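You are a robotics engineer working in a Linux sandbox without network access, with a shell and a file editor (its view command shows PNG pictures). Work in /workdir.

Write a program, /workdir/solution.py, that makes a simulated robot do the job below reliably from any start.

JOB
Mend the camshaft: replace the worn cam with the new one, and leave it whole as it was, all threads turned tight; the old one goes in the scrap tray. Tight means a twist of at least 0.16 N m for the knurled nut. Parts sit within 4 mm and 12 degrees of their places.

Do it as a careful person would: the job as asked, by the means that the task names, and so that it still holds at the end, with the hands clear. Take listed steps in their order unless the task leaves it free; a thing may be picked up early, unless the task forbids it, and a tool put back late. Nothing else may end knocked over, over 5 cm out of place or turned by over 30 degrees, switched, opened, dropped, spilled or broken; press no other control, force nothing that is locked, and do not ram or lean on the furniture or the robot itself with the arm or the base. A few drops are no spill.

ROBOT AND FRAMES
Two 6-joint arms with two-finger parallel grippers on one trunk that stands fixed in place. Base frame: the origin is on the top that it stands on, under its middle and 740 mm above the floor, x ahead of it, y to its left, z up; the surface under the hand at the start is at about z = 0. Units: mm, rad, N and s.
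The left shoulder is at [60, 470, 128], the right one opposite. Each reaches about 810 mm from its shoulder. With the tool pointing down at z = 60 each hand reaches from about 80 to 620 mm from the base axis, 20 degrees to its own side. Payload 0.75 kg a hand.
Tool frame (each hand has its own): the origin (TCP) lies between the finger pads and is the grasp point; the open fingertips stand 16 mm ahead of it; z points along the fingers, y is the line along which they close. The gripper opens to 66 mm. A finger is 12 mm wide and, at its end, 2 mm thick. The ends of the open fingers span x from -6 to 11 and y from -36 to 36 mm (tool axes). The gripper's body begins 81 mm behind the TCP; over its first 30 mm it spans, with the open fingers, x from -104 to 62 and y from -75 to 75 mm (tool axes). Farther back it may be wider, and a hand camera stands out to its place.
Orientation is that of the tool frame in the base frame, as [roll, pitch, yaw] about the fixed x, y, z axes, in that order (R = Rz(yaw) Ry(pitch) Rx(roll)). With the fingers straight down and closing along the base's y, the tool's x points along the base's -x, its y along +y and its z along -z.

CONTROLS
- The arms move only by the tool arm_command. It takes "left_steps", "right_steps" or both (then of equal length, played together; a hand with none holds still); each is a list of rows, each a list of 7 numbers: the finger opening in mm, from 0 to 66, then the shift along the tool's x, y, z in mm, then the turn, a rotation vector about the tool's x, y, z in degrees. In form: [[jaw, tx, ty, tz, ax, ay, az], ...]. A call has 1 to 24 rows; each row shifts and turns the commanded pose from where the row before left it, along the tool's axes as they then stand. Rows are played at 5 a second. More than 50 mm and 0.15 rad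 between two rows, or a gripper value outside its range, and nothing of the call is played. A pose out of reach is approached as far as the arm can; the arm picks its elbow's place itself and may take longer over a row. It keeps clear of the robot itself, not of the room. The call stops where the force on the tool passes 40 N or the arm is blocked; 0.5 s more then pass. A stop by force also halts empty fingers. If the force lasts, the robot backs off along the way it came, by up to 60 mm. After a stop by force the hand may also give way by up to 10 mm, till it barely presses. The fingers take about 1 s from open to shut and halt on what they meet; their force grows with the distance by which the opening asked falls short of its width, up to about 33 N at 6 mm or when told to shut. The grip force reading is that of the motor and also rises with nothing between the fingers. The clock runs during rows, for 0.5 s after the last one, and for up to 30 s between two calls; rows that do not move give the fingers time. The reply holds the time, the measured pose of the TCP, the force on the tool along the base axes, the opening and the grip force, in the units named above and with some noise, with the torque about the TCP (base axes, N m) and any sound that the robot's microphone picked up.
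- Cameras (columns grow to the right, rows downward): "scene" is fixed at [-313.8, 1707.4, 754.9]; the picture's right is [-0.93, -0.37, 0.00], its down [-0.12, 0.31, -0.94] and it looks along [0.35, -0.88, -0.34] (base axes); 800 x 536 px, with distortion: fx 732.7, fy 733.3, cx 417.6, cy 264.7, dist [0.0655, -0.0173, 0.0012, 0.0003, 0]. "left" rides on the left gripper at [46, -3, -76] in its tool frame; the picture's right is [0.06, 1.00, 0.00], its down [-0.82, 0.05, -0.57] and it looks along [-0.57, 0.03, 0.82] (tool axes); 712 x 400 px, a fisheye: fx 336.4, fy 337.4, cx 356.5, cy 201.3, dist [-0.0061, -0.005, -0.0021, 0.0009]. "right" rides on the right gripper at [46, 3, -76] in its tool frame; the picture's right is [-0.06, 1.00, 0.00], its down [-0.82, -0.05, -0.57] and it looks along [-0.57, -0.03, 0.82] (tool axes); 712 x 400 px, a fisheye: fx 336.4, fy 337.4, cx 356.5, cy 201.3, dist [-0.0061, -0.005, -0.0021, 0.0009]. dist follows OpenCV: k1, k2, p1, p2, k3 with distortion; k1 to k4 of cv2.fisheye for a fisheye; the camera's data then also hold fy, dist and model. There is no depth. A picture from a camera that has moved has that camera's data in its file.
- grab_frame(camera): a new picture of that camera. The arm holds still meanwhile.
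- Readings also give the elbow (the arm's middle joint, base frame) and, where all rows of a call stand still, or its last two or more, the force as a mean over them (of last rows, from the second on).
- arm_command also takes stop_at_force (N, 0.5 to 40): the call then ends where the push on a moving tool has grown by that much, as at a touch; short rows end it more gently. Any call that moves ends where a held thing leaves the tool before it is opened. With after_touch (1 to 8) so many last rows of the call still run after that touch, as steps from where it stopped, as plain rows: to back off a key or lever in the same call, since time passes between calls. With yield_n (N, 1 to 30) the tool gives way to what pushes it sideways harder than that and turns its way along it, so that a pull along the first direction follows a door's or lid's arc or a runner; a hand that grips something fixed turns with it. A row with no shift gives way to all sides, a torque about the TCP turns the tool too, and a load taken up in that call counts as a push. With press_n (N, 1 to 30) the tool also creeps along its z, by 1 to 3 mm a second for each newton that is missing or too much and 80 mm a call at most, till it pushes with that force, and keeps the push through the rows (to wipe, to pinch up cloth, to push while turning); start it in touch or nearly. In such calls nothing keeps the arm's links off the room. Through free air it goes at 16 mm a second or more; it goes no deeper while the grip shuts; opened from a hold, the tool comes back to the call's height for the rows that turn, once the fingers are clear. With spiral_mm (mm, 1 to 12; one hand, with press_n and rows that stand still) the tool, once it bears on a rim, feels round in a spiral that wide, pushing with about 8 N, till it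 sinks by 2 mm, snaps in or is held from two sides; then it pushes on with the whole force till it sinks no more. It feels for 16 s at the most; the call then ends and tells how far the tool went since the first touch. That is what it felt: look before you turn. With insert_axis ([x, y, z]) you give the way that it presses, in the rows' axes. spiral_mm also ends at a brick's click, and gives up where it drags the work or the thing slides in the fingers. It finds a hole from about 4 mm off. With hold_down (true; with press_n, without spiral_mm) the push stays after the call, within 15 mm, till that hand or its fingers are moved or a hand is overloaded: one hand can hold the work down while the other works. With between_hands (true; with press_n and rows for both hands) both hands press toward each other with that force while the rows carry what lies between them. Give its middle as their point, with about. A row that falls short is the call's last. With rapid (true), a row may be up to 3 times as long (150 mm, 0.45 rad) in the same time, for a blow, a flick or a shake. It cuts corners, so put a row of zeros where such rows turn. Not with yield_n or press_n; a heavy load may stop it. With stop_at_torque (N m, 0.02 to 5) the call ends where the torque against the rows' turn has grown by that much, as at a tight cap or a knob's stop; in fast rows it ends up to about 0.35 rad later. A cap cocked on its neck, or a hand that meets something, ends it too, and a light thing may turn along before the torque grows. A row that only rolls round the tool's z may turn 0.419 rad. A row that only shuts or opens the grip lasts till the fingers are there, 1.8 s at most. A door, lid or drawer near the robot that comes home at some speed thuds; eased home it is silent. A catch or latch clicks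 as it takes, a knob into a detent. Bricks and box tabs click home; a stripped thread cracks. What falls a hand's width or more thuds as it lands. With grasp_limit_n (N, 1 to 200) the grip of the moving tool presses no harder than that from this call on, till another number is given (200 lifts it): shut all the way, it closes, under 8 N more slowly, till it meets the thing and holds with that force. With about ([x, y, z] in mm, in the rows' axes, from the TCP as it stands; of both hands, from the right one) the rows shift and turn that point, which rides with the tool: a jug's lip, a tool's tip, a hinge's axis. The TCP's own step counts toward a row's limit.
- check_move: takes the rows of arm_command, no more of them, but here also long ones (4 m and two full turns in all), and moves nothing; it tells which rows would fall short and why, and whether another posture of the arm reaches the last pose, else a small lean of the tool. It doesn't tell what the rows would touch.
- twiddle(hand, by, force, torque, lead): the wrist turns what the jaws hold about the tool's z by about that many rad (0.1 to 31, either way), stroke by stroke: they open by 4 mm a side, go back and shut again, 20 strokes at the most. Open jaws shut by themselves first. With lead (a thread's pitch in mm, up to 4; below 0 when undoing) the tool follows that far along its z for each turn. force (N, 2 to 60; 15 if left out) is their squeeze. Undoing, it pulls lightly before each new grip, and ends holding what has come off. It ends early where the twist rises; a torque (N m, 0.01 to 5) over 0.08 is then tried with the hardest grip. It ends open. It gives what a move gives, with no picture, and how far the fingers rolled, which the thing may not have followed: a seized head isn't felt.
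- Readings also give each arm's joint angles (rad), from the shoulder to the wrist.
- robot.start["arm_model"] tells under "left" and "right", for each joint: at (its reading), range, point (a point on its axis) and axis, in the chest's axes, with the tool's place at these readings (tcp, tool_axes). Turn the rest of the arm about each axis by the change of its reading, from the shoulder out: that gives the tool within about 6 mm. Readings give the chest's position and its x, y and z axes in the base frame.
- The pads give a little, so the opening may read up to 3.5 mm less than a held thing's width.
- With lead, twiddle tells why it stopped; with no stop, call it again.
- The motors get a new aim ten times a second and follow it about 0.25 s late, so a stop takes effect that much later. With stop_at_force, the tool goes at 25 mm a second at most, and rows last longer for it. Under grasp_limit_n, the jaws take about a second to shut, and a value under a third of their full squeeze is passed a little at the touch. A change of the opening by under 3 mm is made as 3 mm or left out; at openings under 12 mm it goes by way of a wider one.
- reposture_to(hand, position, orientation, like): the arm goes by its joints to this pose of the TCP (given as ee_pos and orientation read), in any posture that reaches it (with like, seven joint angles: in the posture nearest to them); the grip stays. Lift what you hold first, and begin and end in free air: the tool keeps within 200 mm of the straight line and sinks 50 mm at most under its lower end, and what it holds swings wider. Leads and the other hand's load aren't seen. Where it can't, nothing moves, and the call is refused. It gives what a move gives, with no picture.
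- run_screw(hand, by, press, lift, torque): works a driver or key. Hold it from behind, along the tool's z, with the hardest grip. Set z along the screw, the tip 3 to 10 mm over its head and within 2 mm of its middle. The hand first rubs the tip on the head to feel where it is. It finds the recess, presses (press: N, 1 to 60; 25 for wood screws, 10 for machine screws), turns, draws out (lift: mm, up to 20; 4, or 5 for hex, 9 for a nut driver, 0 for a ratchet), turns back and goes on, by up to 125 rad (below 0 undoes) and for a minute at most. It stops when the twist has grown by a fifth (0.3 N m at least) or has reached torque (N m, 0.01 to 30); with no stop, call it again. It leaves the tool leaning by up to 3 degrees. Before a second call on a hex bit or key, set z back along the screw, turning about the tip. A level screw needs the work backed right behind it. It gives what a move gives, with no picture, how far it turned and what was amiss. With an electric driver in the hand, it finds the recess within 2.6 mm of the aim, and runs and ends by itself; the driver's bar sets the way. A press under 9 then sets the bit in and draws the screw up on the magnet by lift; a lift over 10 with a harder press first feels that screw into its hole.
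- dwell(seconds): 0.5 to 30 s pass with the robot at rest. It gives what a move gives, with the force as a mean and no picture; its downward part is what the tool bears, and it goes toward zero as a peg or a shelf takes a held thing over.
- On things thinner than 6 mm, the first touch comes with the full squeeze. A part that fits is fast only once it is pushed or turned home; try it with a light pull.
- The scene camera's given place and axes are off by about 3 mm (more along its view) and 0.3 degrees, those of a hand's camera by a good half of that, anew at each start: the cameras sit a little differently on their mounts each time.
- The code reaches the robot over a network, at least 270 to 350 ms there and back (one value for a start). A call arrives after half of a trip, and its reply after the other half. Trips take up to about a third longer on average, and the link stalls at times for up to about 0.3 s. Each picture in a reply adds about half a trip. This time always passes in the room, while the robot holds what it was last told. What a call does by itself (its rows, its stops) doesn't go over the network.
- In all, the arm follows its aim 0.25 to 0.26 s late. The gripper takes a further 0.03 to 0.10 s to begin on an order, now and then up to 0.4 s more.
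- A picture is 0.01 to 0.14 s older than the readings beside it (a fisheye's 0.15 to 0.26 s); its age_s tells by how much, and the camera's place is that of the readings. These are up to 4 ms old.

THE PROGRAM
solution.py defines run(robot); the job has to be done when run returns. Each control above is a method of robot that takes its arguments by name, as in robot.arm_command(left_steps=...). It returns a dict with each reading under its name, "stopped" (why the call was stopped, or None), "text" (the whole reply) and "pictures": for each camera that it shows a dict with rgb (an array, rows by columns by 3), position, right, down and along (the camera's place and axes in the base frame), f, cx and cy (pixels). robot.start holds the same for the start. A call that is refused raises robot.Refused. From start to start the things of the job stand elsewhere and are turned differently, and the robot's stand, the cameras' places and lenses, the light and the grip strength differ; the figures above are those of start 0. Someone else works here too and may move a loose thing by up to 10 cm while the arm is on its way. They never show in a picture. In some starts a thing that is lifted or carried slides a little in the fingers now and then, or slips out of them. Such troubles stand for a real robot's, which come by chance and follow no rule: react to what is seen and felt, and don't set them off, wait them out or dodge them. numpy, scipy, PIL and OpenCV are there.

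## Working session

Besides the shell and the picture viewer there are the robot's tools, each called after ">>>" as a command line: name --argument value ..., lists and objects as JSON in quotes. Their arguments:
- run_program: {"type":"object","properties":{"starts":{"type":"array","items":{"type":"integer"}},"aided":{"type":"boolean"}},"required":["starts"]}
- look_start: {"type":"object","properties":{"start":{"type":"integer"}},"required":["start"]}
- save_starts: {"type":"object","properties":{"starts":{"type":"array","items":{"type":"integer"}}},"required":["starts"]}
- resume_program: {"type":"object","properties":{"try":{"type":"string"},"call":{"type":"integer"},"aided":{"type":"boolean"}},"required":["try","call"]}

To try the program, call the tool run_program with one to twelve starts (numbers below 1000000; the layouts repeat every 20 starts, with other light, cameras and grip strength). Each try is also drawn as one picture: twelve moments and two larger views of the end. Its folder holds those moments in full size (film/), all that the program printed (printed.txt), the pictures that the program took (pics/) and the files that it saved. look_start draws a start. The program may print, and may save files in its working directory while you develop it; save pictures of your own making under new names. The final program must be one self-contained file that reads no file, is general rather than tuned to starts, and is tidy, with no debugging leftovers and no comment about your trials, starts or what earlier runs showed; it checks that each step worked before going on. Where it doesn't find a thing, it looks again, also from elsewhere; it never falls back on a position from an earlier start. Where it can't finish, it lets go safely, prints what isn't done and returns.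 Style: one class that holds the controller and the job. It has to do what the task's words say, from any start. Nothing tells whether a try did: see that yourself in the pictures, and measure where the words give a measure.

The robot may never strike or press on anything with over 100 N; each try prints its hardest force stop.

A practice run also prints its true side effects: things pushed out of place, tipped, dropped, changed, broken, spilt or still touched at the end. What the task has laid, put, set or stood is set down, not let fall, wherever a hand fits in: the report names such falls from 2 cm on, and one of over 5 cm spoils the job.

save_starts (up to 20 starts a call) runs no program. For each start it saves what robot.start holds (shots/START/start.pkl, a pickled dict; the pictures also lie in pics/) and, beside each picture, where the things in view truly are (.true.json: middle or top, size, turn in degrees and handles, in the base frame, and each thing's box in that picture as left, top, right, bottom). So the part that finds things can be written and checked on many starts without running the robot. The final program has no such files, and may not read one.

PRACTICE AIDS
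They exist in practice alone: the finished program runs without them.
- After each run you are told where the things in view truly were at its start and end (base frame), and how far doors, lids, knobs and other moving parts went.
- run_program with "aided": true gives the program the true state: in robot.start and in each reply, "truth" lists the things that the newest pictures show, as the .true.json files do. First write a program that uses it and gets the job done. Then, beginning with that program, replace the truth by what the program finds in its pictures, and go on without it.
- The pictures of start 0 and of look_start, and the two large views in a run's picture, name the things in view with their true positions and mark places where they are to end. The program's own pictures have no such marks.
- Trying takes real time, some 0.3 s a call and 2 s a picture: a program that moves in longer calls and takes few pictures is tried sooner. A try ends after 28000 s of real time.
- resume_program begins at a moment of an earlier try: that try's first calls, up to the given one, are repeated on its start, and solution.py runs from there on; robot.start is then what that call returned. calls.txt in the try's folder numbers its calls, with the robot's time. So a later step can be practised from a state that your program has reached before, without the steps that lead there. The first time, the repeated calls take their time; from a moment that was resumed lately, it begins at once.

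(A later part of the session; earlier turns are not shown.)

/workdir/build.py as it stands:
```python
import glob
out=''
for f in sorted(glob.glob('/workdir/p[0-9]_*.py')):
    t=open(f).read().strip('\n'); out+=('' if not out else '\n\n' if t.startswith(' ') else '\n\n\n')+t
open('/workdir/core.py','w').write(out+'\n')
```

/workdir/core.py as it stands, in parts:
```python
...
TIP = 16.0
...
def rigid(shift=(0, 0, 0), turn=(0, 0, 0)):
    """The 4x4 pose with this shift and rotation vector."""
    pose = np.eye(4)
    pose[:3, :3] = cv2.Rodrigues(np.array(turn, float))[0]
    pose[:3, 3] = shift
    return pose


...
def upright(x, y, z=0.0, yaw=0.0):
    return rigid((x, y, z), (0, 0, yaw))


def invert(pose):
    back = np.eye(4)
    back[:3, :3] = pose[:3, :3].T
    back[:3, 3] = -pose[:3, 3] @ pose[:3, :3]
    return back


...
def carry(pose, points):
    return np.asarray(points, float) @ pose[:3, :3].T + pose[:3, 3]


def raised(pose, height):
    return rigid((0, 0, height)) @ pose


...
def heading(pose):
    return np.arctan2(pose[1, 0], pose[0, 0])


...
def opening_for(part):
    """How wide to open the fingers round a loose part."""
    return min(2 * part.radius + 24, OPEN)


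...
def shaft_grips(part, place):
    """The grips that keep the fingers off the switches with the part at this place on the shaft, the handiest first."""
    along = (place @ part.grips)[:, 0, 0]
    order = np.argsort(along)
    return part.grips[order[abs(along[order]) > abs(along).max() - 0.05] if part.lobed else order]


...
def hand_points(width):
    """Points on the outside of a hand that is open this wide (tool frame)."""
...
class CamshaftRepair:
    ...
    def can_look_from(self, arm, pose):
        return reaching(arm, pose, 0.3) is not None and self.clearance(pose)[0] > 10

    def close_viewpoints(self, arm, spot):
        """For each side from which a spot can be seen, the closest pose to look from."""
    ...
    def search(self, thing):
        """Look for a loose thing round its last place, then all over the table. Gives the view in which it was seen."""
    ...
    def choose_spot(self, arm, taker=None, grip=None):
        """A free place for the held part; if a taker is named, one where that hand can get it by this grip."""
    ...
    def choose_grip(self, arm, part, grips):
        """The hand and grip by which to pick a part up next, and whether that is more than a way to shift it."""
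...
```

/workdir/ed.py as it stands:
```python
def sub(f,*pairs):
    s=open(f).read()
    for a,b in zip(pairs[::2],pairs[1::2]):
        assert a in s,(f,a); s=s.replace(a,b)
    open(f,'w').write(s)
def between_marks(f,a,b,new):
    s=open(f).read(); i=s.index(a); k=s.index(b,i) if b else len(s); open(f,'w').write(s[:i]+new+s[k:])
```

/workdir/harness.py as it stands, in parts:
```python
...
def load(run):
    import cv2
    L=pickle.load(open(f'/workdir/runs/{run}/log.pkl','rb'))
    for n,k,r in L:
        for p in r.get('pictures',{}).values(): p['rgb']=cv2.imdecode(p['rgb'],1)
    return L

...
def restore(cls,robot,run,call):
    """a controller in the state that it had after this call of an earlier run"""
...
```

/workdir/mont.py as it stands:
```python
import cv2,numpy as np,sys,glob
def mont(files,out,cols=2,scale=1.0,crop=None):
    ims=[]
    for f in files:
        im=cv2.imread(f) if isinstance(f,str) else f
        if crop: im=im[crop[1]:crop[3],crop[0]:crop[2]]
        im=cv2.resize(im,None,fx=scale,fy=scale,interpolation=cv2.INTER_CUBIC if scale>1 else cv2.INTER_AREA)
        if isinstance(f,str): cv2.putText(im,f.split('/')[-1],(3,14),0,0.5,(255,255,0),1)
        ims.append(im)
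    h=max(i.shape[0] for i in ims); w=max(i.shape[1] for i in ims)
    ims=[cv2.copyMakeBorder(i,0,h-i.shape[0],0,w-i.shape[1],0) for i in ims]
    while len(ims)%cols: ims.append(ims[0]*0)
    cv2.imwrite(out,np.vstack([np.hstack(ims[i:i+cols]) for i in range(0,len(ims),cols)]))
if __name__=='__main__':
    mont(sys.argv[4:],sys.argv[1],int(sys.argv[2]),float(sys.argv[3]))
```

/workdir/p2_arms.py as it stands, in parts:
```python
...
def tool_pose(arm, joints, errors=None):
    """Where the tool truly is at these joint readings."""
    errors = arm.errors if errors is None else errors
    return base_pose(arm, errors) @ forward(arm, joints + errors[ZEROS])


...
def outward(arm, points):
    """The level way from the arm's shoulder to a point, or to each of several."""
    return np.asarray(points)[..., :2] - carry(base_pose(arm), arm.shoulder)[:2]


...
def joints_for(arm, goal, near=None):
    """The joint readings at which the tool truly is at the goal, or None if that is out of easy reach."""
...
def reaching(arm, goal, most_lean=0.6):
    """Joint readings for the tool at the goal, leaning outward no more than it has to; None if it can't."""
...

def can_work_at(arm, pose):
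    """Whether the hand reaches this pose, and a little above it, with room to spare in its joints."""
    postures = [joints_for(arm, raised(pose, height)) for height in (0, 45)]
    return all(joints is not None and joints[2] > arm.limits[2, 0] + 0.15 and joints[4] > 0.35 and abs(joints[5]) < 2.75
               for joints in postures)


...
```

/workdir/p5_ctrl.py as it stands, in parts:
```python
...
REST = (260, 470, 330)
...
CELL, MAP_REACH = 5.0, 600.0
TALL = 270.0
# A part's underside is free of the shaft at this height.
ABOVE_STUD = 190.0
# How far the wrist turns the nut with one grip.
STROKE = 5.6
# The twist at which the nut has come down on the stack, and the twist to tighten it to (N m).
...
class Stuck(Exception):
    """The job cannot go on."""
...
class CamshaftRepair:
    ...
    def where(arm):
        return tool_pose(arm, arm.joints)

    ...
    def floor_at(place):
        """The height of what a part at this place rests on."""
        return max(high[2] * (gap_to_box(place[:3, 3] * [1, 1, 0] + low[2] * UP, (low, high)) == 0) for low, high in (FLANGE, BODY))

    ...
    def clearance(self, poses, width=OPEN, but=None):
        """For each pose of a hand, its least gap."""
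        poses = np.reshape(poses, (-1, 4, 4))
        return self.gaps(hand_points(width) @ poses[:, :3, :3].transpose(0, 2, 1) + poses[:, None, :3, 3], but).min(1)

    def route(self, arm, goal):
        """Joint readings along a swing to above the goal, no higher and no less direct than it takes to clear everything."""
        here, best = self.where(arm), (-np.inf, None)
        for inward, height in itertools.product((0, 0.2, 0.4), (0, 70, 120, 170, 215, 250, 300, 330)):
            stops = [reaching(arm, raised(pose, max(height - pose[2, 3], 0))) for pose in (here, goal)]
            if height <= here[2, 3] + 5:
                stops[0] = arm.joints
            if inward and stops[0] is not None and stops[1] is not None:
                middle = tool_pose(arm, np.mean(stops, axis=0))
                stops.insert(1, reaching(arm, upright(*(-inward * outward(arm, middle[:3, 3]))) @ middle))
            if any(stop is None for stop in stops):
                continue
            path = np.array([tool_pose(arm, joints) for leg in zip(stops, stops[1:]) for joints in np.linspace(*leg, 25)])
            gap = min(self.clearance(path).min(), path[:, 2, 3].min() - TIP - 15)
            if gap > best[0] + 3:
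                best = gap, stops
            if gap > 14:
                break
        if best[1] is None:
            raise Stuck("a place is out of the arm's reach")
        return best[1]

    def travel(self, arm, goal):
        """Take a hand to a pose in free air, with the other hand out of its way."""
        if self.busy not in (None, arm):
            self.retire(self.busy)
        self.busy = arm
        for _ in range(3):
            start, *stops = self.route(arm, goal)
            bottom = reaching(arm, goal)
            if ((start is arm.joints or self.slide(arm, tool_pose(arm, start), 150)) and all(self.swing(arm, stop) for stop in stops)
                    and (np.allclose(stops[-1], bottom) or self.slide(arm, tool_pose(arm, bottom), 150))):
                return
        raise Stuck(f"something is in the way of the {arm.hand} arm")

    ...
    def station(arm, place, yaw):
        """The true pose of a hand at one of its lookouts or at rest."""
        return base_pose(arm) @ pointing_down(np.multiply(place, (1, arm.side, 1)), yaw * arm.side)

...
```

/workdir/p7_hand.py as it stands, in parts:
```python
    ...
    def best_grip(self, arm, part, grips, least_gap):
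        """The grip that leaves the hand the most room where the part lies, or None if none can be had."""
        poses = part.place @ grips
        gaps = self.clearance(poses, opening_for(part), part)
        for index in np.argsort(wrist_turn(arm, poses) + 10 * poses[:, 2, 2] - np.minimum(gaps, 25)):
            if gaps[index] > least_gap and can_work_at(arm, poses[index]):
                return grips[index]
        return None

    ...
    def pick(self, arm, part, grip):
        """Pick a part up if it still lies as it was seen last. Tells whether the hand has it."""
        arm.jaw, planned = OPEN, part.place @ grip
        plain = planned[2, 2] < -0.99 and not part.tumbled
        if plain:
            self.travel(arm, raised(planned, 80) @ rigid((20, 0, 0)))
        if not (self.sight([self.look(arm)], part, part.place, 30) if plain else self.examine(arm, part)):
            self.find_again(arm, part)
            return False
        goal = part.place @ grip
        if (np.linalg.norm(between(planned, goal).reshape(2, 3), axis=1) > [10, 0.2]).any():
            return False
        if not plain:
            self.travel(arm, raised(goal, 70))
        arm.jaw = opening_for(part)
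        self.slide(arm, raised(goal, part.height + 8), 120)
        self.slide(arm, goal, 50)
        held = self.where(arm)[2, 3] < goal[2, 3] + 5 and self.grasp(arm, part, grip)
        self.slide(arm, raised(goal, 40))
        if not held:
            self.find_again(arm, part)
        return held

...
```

```bash
cd /workdir; python3 - <<'E'
from ed import *
between_marks('p5_ctrl.py','    def route(','    def travel(','''    def route(self, arm, goal):
        """Joint readings along a swing to above the goal, no higher and no less direct than it takes to clear everything."""
        here, best = self.where(arm), (-np.inf, None)
        for detour, height in itertools.product(DETOURS, (0, 70, 120, 170, 215, 250, 300, 330)):
            first, last = (reaching(arm, raised(pose, max(height - pose[2, 3], 0))) for pose in (here, goal))
            if height <= here[2, 3] + 5:
                first = arm.joints
            if first is None or last is None:
                continue
            stops = [first, *(drawn_in(arm, first + way * (last - first), inward) for way, inward in detour), last]
            if any(stop is None for stop in stops):
                continue
            path = np.array([tool_pose(arm, joints) for leg in zip(stops, stops[1:]) for joints in np.linspace(*leg, 25)])
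            gaps = np.minimum(self.clearance(path), path[:, 2, 3] - TIP - 15)
            score = gaps.min() - 0.2 * np.maximum(MARGIN - gaps, 0).sum()
            if score > best[0] + 3:
                best = score, stops
            if score > MARGIN:
                break
        if best[1] is None:
            raise Stuck("a place is out of the arm's reach")
        return best[1]

''')
sub('p5_ctrl.py','''TALL = 270.0
''','''TALL = 270.0
# The room that a swinging hand should keep, and the detours to get it: at which shares of its way the hand is drawn in, and how far.
MARGIN = 14.0
DETOURS = ((), [(0.5, 0.2)], [(0.5, 0.4)], [(0, 0.25)], [(1, 0.25)], [(0, 0.25), (1, 0.25)])
''')
sub('p2_arms.py','''def can_work_at(''','''def drawn_in(arm, joints, share):
    """Joint readings for the tool as it is at the given ones, but nearer to the shoulder by this share; or None."""
    pose = tool_pose(arm, joints)
    return reaching(arm, upright(*(-share * outward(arm, pose[:3, 3]))) @ pose)


def can_work_at(''')
E
python3 build.py; cat > t18.py <<'E'
import glob,re,sys,pickle,time
from dbg import *
from harness import restore
import harness
from multiprocessing import Pool
def pathgap(j,arm,stops):
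    path = np.array([tool_pose(arm, joints) for leg in zip(stops, stops[1:]) for joints in np.linspace(*leg, 40)]); g=j.clearance(path); return g.min(),g[0],g[-1]
def job(run):
    L=pickle.load(open(f'runs/{run}/log.pkl','rb')); txt=open(f'runs/{run}/out.txt').read(); out=[]; rng=np.random.default_rng(2)
    class R: start=L[0][2]
    harness.first_start=lambda run:L[0][2]
    mm=re.search(r'#(\d+) \S+ +renew',txt); n=0; T=0
    for k in range(8):
        j=restore(CamshaftRepair,R,run,int(mm.group(1))); part=j.new
        a=rng.uniform(0,6.3); d=rng.uniform(30,100)*(k>0); part.place=upright(d*np.cos(a),d*np.sin(a))@part.place; at=carry(invert(j.stand.place),part.place[:3,3])[:2].round()
        if j.gaps(carry(part.place,part.hull[::6]),part).min()<8 or j.floor_at(part.place): continue
        try:
            G=shaft_grips(part,part.seat); hand,grip,wanted=j.choose_grip(j.left,part,G); P=part.place@grip
            hand.joints=reaching(hand,j.station(hand,REST,-0.5)); plain=P[2,2]<-0.99
            legs=[raised(P,80)@rigid((20,0,0))] if plain else list(itertools.islice(j.close_viewpoints(hand,upright(*part.place[:2,3])),2))+[raised(P,70)]
            res=[]; t=time.time()
            for goal in legs: s=j.route(hand,goal); res.append(pathgap(j,hand,s)); hand.joints=reaching(hand,goal)
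            hand.joints=joints_for(hand,raised(P,40)); hand.load,hand.grip,part.place=part,invert(grip),None
            goal=raised(part.seat,185-part.seat[2,3])@grip if wanted else raised(j.choose_spot(hand,j.left,G[0]),100)@grip
            s=j.route(hand,goal); res.append(pathgap(j,hand,s)); n+=1; T=max(T,time.time()-t)
            if min(r[0] for r in res)<10: out.append('%s at %s %s plain %s: %s'%(run,at,hand.hand,plain,np.round(res).tolist()))
        except Stuck as e: out.append('%s at %s: %s'%(run,at,e))
    return out,n,T
runs=[r.split('/')[1] for r in sorted(glob.glob('runs/03[789]_*/log.pkl'))]
N=0;TT=0
with Pool(2) as P:
    for o,n,T in P.imap(job,runs):
        N+=n; TT=max(T,TT)
        if o: print('\n'.join(o))
print(N,TT)
E
time python3 t18.py
```

```text
037_start4302 at [ 78. -70.] left plain True: [[22.0, 110.0, 22.0], [0.0, 8.0, 96.0]]
037_start4504 at [ -28. -108.] right plain True: [[0.0, 67.0, 0.0], [17.0, 17.0, 175.0]]
037_start4504 at [ -24. -105.] right plain True: [[0.0, 67.0, 0.0], [14.0, 14.0, 175.0]]
037_start4908 at [ 70. -92.]: a place is out of the arm's reach
037_start4908 at [ 74. -89.] left plain False: [[15.0, 45.0, 15.0], [15.0, 15.0, 26.0], [26.0, 26.0, 34.0], [0.0, 55.0, 68.0]]
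038_start4302 at [ 77. -69.] left plain True: [[21.0, 111.0, 21.0], [0.0, 7.0, 98.0]]
038_start4504 at [ -26. -110.] right plain True: [[0.0, 68.0, 0.0], [20.0, 20.0, 175.0]]
038_start4504 at [ -21. -107.] right plain True: [[0.0, 68.0, 0.0], [16.0, 16.0, 175.0]]
038_start5312 at [ 81. -26.]: neither hand can get at the new cam
038_start5615 at [ 78. -48.] left plain False: [[19.0, 107.0, 19.0], [9.0, 20.0, 10.0], [10.0, 12.0, 42.0], [19.0, 70.0, 53.0]]
038_start5716 at [ 65. -76.] left plain False: [[11.0, 89.0, 11.0], [5.0, 11.0, 23.0], [8.0, 33.0, 53.0], [14.0, 27.0, 88.0]]
039_start6404 at [  59. -109.]: a place is out of the arm's reach
039_start6404 at [ -24. -110.] right plain True: [[0.0, 68.0, 0.0], [19.0, 19.0, 175.0]]
039_start6404 at [ -20. -107.] right plain True: [[0.0, 68.0, 0.0], [16.0, 16.0, 175.0]]
039_start6508 at [152. -88.] left plain False: [[22.0, 43.0, 53.0], [16.0, 42.0, 27.0], [16.0, 27.0, 28.0], [2.0, 15.0, 58.0]]
039_start6508 at [ 69. -89.] left plain False: [[11.0, 43.0, 11.0], [11.0, 11.0, 25.0], [25.0, 25.0, 33.0], [0.0, 51.0, 68.0]]
039_start6712 at [ 77. -25.]: neither hand can get at the new cam
039_start6712 at [ 82. -22.]: neither hand can get at the new cam
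039_start6915 at [ 77. -49.] left plain False: [[18.0, 107.0, 18.0], [9.0, 18.0, 9.0], [9.0, 11.0, 40.0], [20.0, 68.0, 84.0]]
240 9.165307760238647
real	1m37.324s
user	3m6.415s
sys	0m3.686s
```

```bash
cd /workdir; python3 - <<'E'
from ed import *
sub('p5_ctrl.py','''# The room that a swinging hand should keep, and the detours to get it: at which shares of its way the hand is drawn in, and how far.
MARGIN = 14.0
DETOURS = ((), [(0.5, 0.2)], [(0.5, 0.4)], [(0, 0.25)], [(1, 0.25)], [(0, 0.25), (1, 0.25)])
''','''# The room that a swinging hand should keep, and the detours to get it. Each stop on a detour is given by three shares:
# of the arm's way, of the wrist's turn, and of the way in toward the shoulder.
MARGIN = 14.0
DETOURS = ([], [(0.5, 0.5, 0.2)], [(0.5, 0.5, 0.4)], [(0.5, 0, 0)], [(0.5, 1, 0)],
           [(0, 0, 0.25)], [(1, 1, 0.25)], [(0, 0, 0.25), (1, 1, 0.25)])
''','''            stops = [first, *(drawn_in(arm, first + way * (last - first), inward) for way, inward in detour), last]
''','''            vias = [drawn_in(arm, first + ([way] * 5 + [turn]) * (last - first), inward) for way, turn, inward in detour]
            stops = [first, *vias, last]
''')
sub('p7_hand.py','''        gaps = self.clearance(poses, opening_for(part), part)
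''','''        gaps = np.min([self.clearance(raised(poses, height), opening_for(part), part) for height in (0, 70)], axis=0)
''','''        plain = planned[2, 2] < -0.99 and not part.tumbled
        if plain:
            self.travel(arm, raised(planned, 80) @ rigid((20, 0, 0)))
''','''        above = raised(planned, 80) @ rigid((20, 0, 0))
        plain = planned[2, 2] < -0.99 and not part.tumbled and self.can_look_from(arm, above)
        if plain:
            self.travel(arm, above)
''')
sub('t18.py','plain=P[2,2]<-0.99','plain=P[2,2]<-0.99 and j.can_look_from(hand,raised(P,80)@rigid((20,0,0)))')
E
python3 build.py; time python3 t18.py
```

```text
037_start4302 at [ 78. -70.] left plain False: [[18.0, 110.0, 18.0], [14.0, 18.0, 14.0], [13.0, 14.0, 41.0], [0.0, 8.0, 96.0]]
037_start4908 at [ 70. -92.] left plain False: [[11.0, 45.0, 11.0], [11.0, 11.0, 28.0], [14.0, 28.0, 32.0], [0.0, 30.0, 98.0]]
037_start4908 at [ 74. -89.] left plain False: [[15.0, 45.0, 15.0], [15.0, 15.0, 26.0], [26.0, 26.0, 34.0], [0.0, 55.0, 68.0]]
038_start4302 at [ 77. -69.] left plain False: [[17.0, 111.0, 17.0], [13.0, 17.0, 13.0], [12.0, 13.0, 40.0], [0.0, 7.0, 98.0]]
038_start5312 at [ 81. -26.]: neither hand can get at the new cam
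038_start5615 at [ 78. -48.] left plain False: [[19.0, 107.0, 19.0], [9.0, 20.0, 10.0], [10.0, 12.0, 42.0], [19.0, 70.0, 53.0]]
038_start5716 at [ 65. -76.] left plain False: [[11.0, 89.0, 11.0], [6.0, 11.0, 33.0], [8.0, 33.0, 53.0], [14.0, 27.0, 88.0]]
039_start6404 at [  59. -109.] left plain False: [[21.0, 74.0, 21.0], [10.0, 32.0, 29.0], [8.0, 29.0, 30.0], [0.0, 19.0, 147.0]]
039_start6508 at [152. -88.] left plain False: [[22.0, 43.0, 53.0], [16.0, 42.0, 27.0], [16.0, 27.0, 28.0], [2.0, 15.0, 58.0]]
039_start6508 at [ 69. -89.] left plain False: [[11.0, 43.0, 11.0], [11.0, 11.0, 25.0], [25.0, 25.0, 33.0], [0.0, 51.0, 68.0]]
039_start6712 at [ 77. -25.]: neither hand can get at the new cam
039_start6712 at [ 82. -22.]: neither hand can get at the new cam
039_start6915 at [ 77. -49.] left plain False: [[18.0, 107.0, 18.0], [9.0, 18.0, 9.0], [9.0, 11.0, 40.0], [20.0, 68.0, 84.0]]
242 16.14650321006775
real	2m16.420s
user	4m21.056s
sys	0m4.445s
```

```bash
cd /workdir; cat > t19.py <<'E'
import re
from dbg import *
from harness import restore
import harness,pickle
for run,at in (('037_start4908',(74,-89)),('037_start4302',(78,-70)),('039_start6508',(152,-88))):
    L=pickle.load(open(f'runs/{run}/log.pkl','rb')); txt=open(f'runs/{run}/out.txt').read()
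    class R: start=L[0][2]
    harness.first_start=lambda run:L[0][2]
    j=restore(CamshaftRepair,R,run,int(re.search(r'#(\d+) \S+ +renew',txt).group(1))); part=j.new
    part.place[:2,3]=carry(j.stand.place,(*at,0))[:2]
    G=shaft_grips(part,part.seat); hand,grip,wanted=j.choose_grip(j.left,part,G); P=part.place@grip
    hand.joints=joints_for(hand,raised(P,40)); hand.load,hand.grip,part.place=part,invert(grip),None
    goal=raised(part.seat,185-part.seat[2,3])@grip if wanted else raised(j.choose_spot(hand,j.left,G[0]),100)@grip
    s=j.route(hand,goal); print(run,wanted,np.array(s)); B=invert(j.stand.place)
    for leg in zip(s,s[1:]):
        for q in np.linspace(*leg,9):
            T=tool_pose(hand,q); pts=carry(T,hand_points(66)); g=j.gaps(pts); i=g.argmin(); print((B@T)[:3,3].round(),round(np.degrees(heading(T))),round(g[i]),carry(B,pts[i]).round(),hand_points(66)[i].round())
E
python3 t19.py
```

```text
037_start4908 False [[ 1.43  0.51  0.66  0.34  1.53  1.27]
 [ 1.38 -0.07  1.49  0.37  1.31  1.15]
 [ 2.26 -0.18  1.55 -0.17  1.92 -0.91]
 [ 2.23  0.13  1.17 -0.18  1.97 -0.96]]
[ 79. -90. 300.] 165 55 [ 35. -22. 410.] [  75.    0. -115.]
[ 80. -76. 305.] 165 53 [ 32. -28. 377.] [ 68.   0. -72.]
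[ 80. -61. 309.] 165 51 [ 28. -35. 393.] [ 68. -26. -72.]
[ 80. -44. 311.] 165 48 [ 28. -18. 395.] [ 68. -26. -72.]
[ 79. -27. 312.] 165 44 [ 23. -23. 408.] [ 68. -51. -72.]
[ 78.  -9. 311.] 165 40 [ 18. -27. 420.] [ 68. -77. -72.]
[ 77.  10. 309.] 165 37 [ 17.  -8. 417.] [ 68. -77. -72.]
[ 76.  30. 305.] 165 36 [ 16.  11. 414.] [ 68. -77. -72.]
[ 74.  50. 300.] 165 37 [ 14.  31. 408.] [ 68. -77. -72.]
[ 74.  50. 300.] 165 37 [ 14.  31. 408.] [ 68. -77. -72.]
[ 39.  69. 294.] 145 33 [-11.  47. 373.] [ 28. -74. -54.]
[  8.  91. 289.] 124 14 [ -8.  23. 386.] [-56. -77. -72.]
[-18. 115. 287.] 102 0 [-57.   9. 384.] [-106.  -77.  -72.]
[-38. 140. 286.] 81 23 [-23.  39. 367.] [-106.   26.  -72.]
[-55. 165. 286.] 60 22 [-39.  38. 364.] [-106.   77.  -72.]
[-67. 190. 289.] 40 48 [-104.   64.  360.] [-106.   77.  -72.]
[-76. 215. 294.] 20 95 [-160.  106.  352.] [-106.   77.  -72.]
[-82. 238. 300.] 0 145 [-130.  161.  361.] [-31.  77. -72.]
[-82. 238. 300.] 0 145 [-130.  161.  361.] [-31.  77. -72.]
[-88. 229. 301.] 0 135 [-118.  151.  412.] [   0.   77. -115.]
[-95. 219. 303.] 0 126 [-124.  142.  414.] [   0.   77. -115.]
[-101.  209.  303.] 0 116 [-130.  132.  414.] [   0.   77. -115.]
[-107.  199.  303.] 0 106 [-131.  122.  371.] [ -7.  77. -72.]
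[-113.  190.  303.] 0 97 [-113.  113.  377.] [ 18.  77. -72.]
[-118.  180.  302.] 0 87 [-119.  103.  377.] [ 18.  77. -72.]
[-124.  170.  301.] 0 77 [-124.   93.  376.] [ 18.  77. -72.]
[-129.  161.  300.] 0 68 [-130.   84.  374.] [ 18.  77. -72.]
037_start4302 False [[ 1.53  0.47  0.59  0.04  1.62  0.69]
 [ 1.62 -0.46  1.61  0.04  1.76  0.16]
 [ 1.71 -0.32  1.55  0.04  1.91 -0.37]]
[ 80. -72. 329.] 134 8 [-29. -16. 428.] [  75.  -77. -115.]
[ 73. -39. 344.] 129 0 [-30.  -1. 405.] [ 68. -77. -72.]
[ 67.  -5. 356.] 124 5 [-22.  19. 423.] [ 43. -77. -72.]
[ 61.  32. 364.] 119 25 [ -7.  37. 401.] [ 24. -65. -36.]
[ 57.  70. 369.] 114 37 [ -6.  47. 434.] [-15. -74. -54.]
[ 53. 109. 369.] 109 59 [  6.  35. 469.] [-81. -77. -72.]
[ 50. 149. 366.] 105 65 [  2.  52. 469.] [-106.  -77.  -72.]
[ 48. 189. 358.] 100 87 [ -9.  93. 458.] [-106.  -77.  -72.]
[ 47. 228. 347.] 96 120 [-19. 134. 443.] [-106.  -77.  -72.]
[ 47. 228. 347.] 96 120 [-19. 134. 443.] [-106.  -77.  -72.]
[ 44. 227. 344.] 91 121 [-30. 136. 437.] [-106.  -77.  -72.]
[ 42. 226. 342.] 87 122 [-15. 137. 431.] [-106.  -51.  -72.]
[ 39. 226. 340.] 82 121 [ -0. 135. 426.] [-106.  -26.  -72.]
[ 36. 225. 337.] 78 119 [ 14. 130. 421.] [-106.    0.  -72.]
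[ 33. 224. 335.] 73 116 [  3. 129. 416.] [-106.    0.  -72.]
[ 30. 224. 333.] 69 110 [ 16. 120. 411.] [-106.   26.  -72.]
[ 28. 224. 331.] 64 104 [ 28. 108. 406.] [-106.   51.  -72.]
[ 25. 223. 329.] 60 96 [ 38.  93. 401.] [-106.   77.  -72.]
039_start6508 False [[ 1.52  0.53  0.55 -0.27  1.53 -1.23]
 [ 1.57 -0.09  1.44 -0.31  1.29 -1.1 ]
 [ 1.99 -0.41  1.65  0.19  1.67  2.57]
 [ 2.02 -0.12  1.38  0.18  1.64  2.6 ]]
[147. -90. 331.] 27 15 [-10. -27. 373.] [-106.  -77. -115.]
[144. -77. 337.] 27 7 [-13. -14. 379.] [-106.  -77. -115.]
[141. -62. 341.] 27 4 [-16.   1. 383.] [-106.  -77. -115.]
[138. -46. 344.] 27 2 [-19.  17. 386.] [-106.  -77. -115.]
[135. -28. 345.] 27 12 [ -8.  15. 351.] [-106.  -77.  -72.]
[133. -10. 344.] 27 18 [ -2.  14. 365.] [-106.  -51.  -72.]
[130.   9. 342.] 27 19 [ -2.  13. 426.] [-106.    0. -115.]
[128.  29. 337.] 27 24 [ -4.  33. 422.] [-106.    0. -115.]
[125.  50. 331.] 27 34 [  8.  35. 380.] [-106.    0.  -72.]
[125.  50. 331.] 27 34 [  8.  35. 380.] [-106.    0.  -72.]
[ 93.  66. 330.] 46 21 [-14.  36. 398.] [-106.  -26.  -72.]
[ 63.  85. 329.] 69 17 [ -8.  28. 423.] [-106.  -26.  -72.]
[ 34. 106. 328.] 95 17 [-40.  28. 432.] [-106.  -77.  -72.]
[  7. 129. 328.] 121 29 [-10.  33. 441.] [-106.  -77.  -72.]
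[-18. 154. 328.] 144 62 [  4.  72. 430.] [-81. -77. -72.]
[-40. 182. 329.] 165 101 [  5. 114. 417.] [-56. -77. -72.]
[-59. 211. 330.] -173 126 [-101.  142.  426.] [ 68. -77. -72.]
[-75. 241. 331.] -150 135 [-77. 151. 418.] [ 68. -77. -72.]
[-75. 241. 331.] -150 135 [-77. 151. 418.] [ 68. -77. -72.]
[-81. 231. 333.] -150 125 [-82. 141. 420.] [ 68. -77. -72.]
[-86. 222. 334.] -150 115 [-88. 131. 421.] [ 68. -77. -72.]
[-92. 212. 334.] -150 106 [-93. 122. 421.] [ 68. -77. -72.]
[-97. 202. 334.] -150 96 [-99. 112. 421.] [ 68. -77. -72.]
[-103.  193.  334.] -150 87 [-105.  103.  421.] [ 68. -77. -72.]
[-109.  183.  334.] -150 77 [-110.   93.  421.] [ 68. -77. -72.]
[-115.  174.  333.] -150 68 [-116.   84.  420.] [ 68. -77. -72.]
[-121.  164.  331.] -150 58 [-122.   74.  418.] [ 68. -77. -72.]
```

```bash
cd /workdir; python3 build.py; wc -l core.py p[0-9]_*.py; cat p5_ctrl.py
```

```text
  1732 core.py
   104 p1_geom.py
   147 p2_arms.py
   235 p3_vision.py
   326 p4_shapes.py
   239 p5_ctrl.py
   197 p6_see.py
   184 p7_hand.py
   188 p8_shaft.py
   105 p9_job.py
  3457 total
# ---------------------------------------------------------------- the job

# Where a hand looks over the table from and where it waits: x, y (to the hand's own side) and z in the base frame.
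LOOKOUTS = ((120, 330, 320), (260, 250, 320), (180, 120, 310), (380, 170, 310), (20, 200, 310))
REST = (260, 470, 330)
# The map of the table: the size of a cell, and how far it reaches from the shaft.
CELL, MAP_REACH = 5.0, 600.0
TALL = 270.0
# The room that a swinging hand should keep, and the detours to get it. Each stop on a detour is given by three shares:
# of the arm's way, of the wrist's turn, and of the way in toward the shoulder.
MARGIN = 14.0
DETOURS = ([], [(0.5, 0.5, 0.2)], [(0.5, 0.5, 0.4)], [(0.5, 0, 0)], [(0.5, 1, 0)],
           [(0, 0, 0.25)], [(1, 1, 0.25)], [(0, 0, 0.25), (1, 1, 0.25)])
# A part's underside is free of the shaft at this height.
ABOVE_STUD = 190.0
# How far the wrist turns the nut with one grip.
STROKE = 5.6
# The twist at which the nut has come down on the stack, and the twist to tighten it to (N m).
SNUG, TIGHT = 0.14, 0.32


class Stuck(Exception):
    """The job cannot go on."""


class Dropped(Exception):
    """A part has left the fingers."""


class CamshaftRepair:
    def __init__(self, robot):
        self.robot = robot
        self.left, self.right = self.describe("left", 1), self.describe("right", -1)
        self.take_in(robot.start)
        self.housing, self.tray = make_housing(), make_tray()
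        self.nut = make_nut()
        self.nut.place = upright(0, 0, NUT_SEAT)
        self.upper_parts = [make_cam("yellow cam", "golden", 143), make_spacer("upper spacer", 133),
                            make_cam("green cam", "green", 122.4), make_spacer("lower spacer", 112.2)]
        self.worn, self.new = (make_cam(name, "red", 101.4) for name in ("worn cam", "new cam"))
        self.new.place = None
        self.stand = Record(kind="stand", radius=42, boxes=STAND, place=None)
        self.things = [self.housing, self.stand, self.tray, self.nut, *self.upper_parts, self.worn, self.new]
        self.table = Record(place=np.eye(4), bare=None, room=None)
        self.busy = None

    # ------------------------------------------------------------ moving

    def describe(self, hand, side):
        start = self.robot.start
        model = start["arm_model"][hand]
        chest = rigid(start["chest position"])
        limits = np.array(model["range"])
        real = limits[:, 1] > limits[:, 0]
        axes, points = np.array(model["axis"])[real], carry(chest, model["point"])[real]
        limits = limits[real] + [0.08, -0.08]
        limits[2, 0] = 0.4
        picture = start["pictures"][hand]
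        camera = framed(picture["position"], [picture["right"], picture["down"], picture["along"]])
        return Record(
            hand=hand, side=side, real=real, limits=limits, rest=np.array(model["at"])[real], points=points,
            shoulder=points[1], axes=axes / np.linalg.norm(axes, axis=1)[:, None],
            tool=chest @ framed(model["tcp"], model["tool_axes"]), mount=invert(self.read_pose(start, hand)) @ camera,
            prior=np.zeros(len(SPREAD)), prior_covariance=np.diag(SPREAD ** 2), sightings=[],
            errors=np.zeros(len(SPREAD)), covariance=np.diag(SPREAD ** 2),
            sag=SAG.copy(), friction=FRICTION.copy(), aim=None, jaw=OPEN, load=None, grip=None)

    @staticmethod
    def read_pose(reply, hand):
        return rigid(reply[hand + "_ee_pos"], Rotation.from_euler("xyz", reply[hand + "_orientation"]).as_rotvec())

    def take_in(self, reply):
        self.reply = reply
        for arm in (self.left, self.right):
            rough = np.array(reply[arm.hand + "_joint angles"])[arm.real]
            fine = inverse(arm, self.read_pose(reply, arm.hand), rough)
            arm.joints = rough if fine is None else fine
            arm.width = reply[arm.hand + "_width"]

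    @staticmethod
    def where(arm):
        return tool_pose(arm, arm.joints)

    def pressing(self, arm):
        return np.linalg.norm(self.reply[arm.hand + "_contact_force"]) > 15

    def anchor(self, arm):
        """Make the commanded pose, from which all rows count, a known one. Where that is refused, the hand first rises."""
        for _ in range(5):
            arm.aim = forward(arm, arm.joints + arm.sag * burden(arm, arm.joints))
            like = np.zeros(len(arm.real))
            like[arm.real] = arm.joints
            try:
                return self.take_in(self.robot.reposture_to(
                    hand=arm.hand, position=arm.aim[:3, 3].tolist(),
                    orientation=Rotation.from_matrix(arm.aim[:3, :3]).as_euler("xyz").tolist(), like=like.tolist()))
            except self.robot.Refused:
                self.play(arm, [np.r_[20 * UP @ arm.aim[:3, :3], 0, 0, 0]])
        raise Stuck(f"the {arm.hand} arm is hemmed in")

    def play(self, arm, steps, **options):
        rows = [[float(arm.jaw), *map(float, step[:3]), *map(float, np.degrees(step[3:]))] for step in steps]
        self.take_in(self.robot.arm_command(**{arm.hand + "_steps": rows}, **options))
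        for step in steps:
            arm.aim = stepped(arm.aim, step)

    def command(self, arm, steps, **options):
        """Play steps (shift and rotation vector in the tool's axes). Tells whether they ran to their end."""
        for first in range(0, len(steps), 24):
            self.play(arm, steps[first:first + 24], **options)
            cut_short = self.reply["stopped"] or any("out of reach" in key for key in self.reply)
            if cut_short or "press_n" in options:
                self.anchor(arm)
            if arm.load and arm.width < 2 * arm.load.radius - 12:
                arm.load.place, arm.load = levelled(self.where(arm) @ arm.grip), None
                raise Dropped
            if cut_short:
                return False
        return True

    def follow(self, arm, path):
        """Run through joint readings, aiming beyond each by the joints' sag and friction.

        What a hand misses by in free air corrects the figures for these.
        """
        steps, start, aim = [], arm.joints, arm.aim
        joints, slip = start, np.zeros(6)
        for after in path:
            slip = np.clip(slip + (after - joints) / REVERSAL, -1, 1)
            goal = forward(arm, after + (arm.sag + arm.friction * slip) * burden(arm, after))
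            for parts in range(int(max(np.linalg.norm(between(aim, goal).reshape(2, 3), axis=1) / [48, 0.145])) + 1, 0, -1):
                steps.append(between(aim, goal) / parts)
                aim = stepped(aim, steps[-1])
            joints = after
        done = self.command(arm, steps)
        if done and not self.pressing(arm):
            miss = np.clip(joints - arm.joints, -0.015, 0.015) * (abs(joints - start) > 0.015)
            arm.sag += 0.15 * miss
            arm.friction = np.clip(arm.friction + 0.15 * miss * slip, FRICTION / 2, FRICTION * 2)
        return done

    def swing(self, arm, joints):
        """Go by the joints to these readings."""
        trace = [forward(arm, q) for q in np.linspace(arm.joints, joints, 7)]
        size = sum(np.linalg.norm(between(*pair).reshape(2, 3), axis=1) for pair in zip(trace, trace[1:]))
        return self.follow(arm, [arm.joints + part * (joints - arm.joints) for part in eased(max(size / [42, 0.135]))])

    def slide(self, arm, goal, speed=60.0):
        """Go along a straight line to a true pose nearby; the speed is in mm/s. A hand that ends up pressing eases off."""
        here = self.where(arm)
        way = between(here, goal)
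        path = [arm.joints]
        for part in eased(max(np.linalg.norm(way.reshape(2, 3), axis=1) / [speed / 5, 0.1])):
            path.append(joints_for(arm, here @ rigid(way[:3] * part, way[3:] * part), path[-1] + arm.errors[ZEROS]))
            if path[-1] is None:
                raise Stuck("a place is out of the arm's reach")
        done = self.follow(arm, path[1:])
        if self.pressing(arm):
            self.relax(arm)
        return done

    def relax(self, arm):
        """Aim at where the hand is, so that it strains in no direction."""
        self.follow(arm, [arm.joints])

    def set_jaw(self, arm, opening):
        arm.jaw = min(opening, OPEN)
        self.command(arm, [np.zeros(6)])

    def cells_at(self, points):
        return (carry(invert(self.table.place), points)[..., :2] + MAP_REACH) / CELL

    @staticmethod
    def floor_at(place):
        """The height of what a part at this place rests on."""
        return max(high[2] * (gap_to_box(place[:3, 3] * [1, 1, 0] + low[2] * UP, (low, high)) == 0) for low, high in (FLANGE, BODY))

    def gaps(self, points, but=None):
        """How far points lie from everything on the table but a part and what that rests on."""
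        floor = self.floor_at(but.place) if but else 0
        gaps = [np.hypot(sample(self.table.room, self.cells_at(points)[..., ::-1]), np.maximum(points[..., 2] - TALL, 0))]
        for thing in self.things:
            if thing.place is not None and thing is not but and not (on_shaft(thing) and thing is not self.housing):
                local = carry(invert(thing.place), points)
                # The flange is so low that a finger which comes down on it can still grip.
                gaps += [np.maximum(gap_to_box(local, box), 2 * (box is FLANGE))
                         for box in thing.boxes if thing is not self.housing or box[1][2] > floor]
        return np.min(gaps, axis=0)

    def clearance(self, poses, width=OPEN, but=None):
        """For each pose of a hand, its least gap."""
        poses = np.reshape(poses, (-1, 4, 4))
        return self.gaps(hand_points(width) @ poses[:, :3, :3].transpose(0, 2, 1) + poses[:, None, :3, 3], but).min(1)

    def route(self, arm, goal):
        """Joint readings along a swing to above the goal, no higher and no less direct than it takes to clear everything."""
        here, best = self.where(arm), (-np.inf, None)
        for detour, height in itertools.product(DETOURS, (0, 70, 120, 170, 215, 250, 300, 330)):
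            first, last = (reaching(arm, raised(pose, max(height - pose[2, 3], 0))) for pose in (here, goal))
            if height <= here[2, 3] + 5:
                first = arm.joints
            if first is None or last is None:
                continue
            vias = [drawn_in(arm, first + ([way] * 5 + [turn]) * (last - first), inward) for way, turn, inward in detour]
            stops = [first, *vias, last]
            if any(stop is None for stop in stops):
                continue
            path = np.array([tool_pose(arm, joints) for leg in zip(stops, stops[1:]) for joints in np.linspace(*leg, 25)])
            gaps = np.minimum(self.clearance(path), path[:, 2, 3] - TIP - 15)
            score = gaps.min() - 0.2 * np.maximum(MARGIN - gaps, 0).sum()
            if score > best[0] + 3:
                best = score, stops
            if score > MARGIN:
                break
        if best[1] is None:
            raise Stuck("a place is out of the arm's reach")
        return best[1]

    def travel(self, arm, goal):
        """Take a hand to a pose in free air, with the other hand out of its way."""
        if self.busy not in (None, arm):
            self.retire(self.busy)
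        self.busy = arm
        for _ in range(3):
            start, *stops = self.route(arm, goal)
            bottom = reaching(arm, goal)
            if ((start is arm.joints or self.slide(arm, tool_pose(arm, start), 150)) and all(self.swing(arm, stop) for stop in stops)
                    and (np.allclose(stops[-1], bottom) or self.slide(arm, tool_pose(arm, bottom), 150))):
                return
        raise Stuck(f"something is in the way of the {arm.hand} arm")

    @staticmethod
    def station(arm, place, yaw):
        """The true pose of a hand at one of its lookouts or at rest."""
        return base_pose(arm) @ pointing_down(np.multiply(place, (1, arm.side, 1)), yaw * arm.side)

    def retire(self, arm):
        self.travel(arm, self.station(arm, REST, -0.5))
        self.busy = None
```

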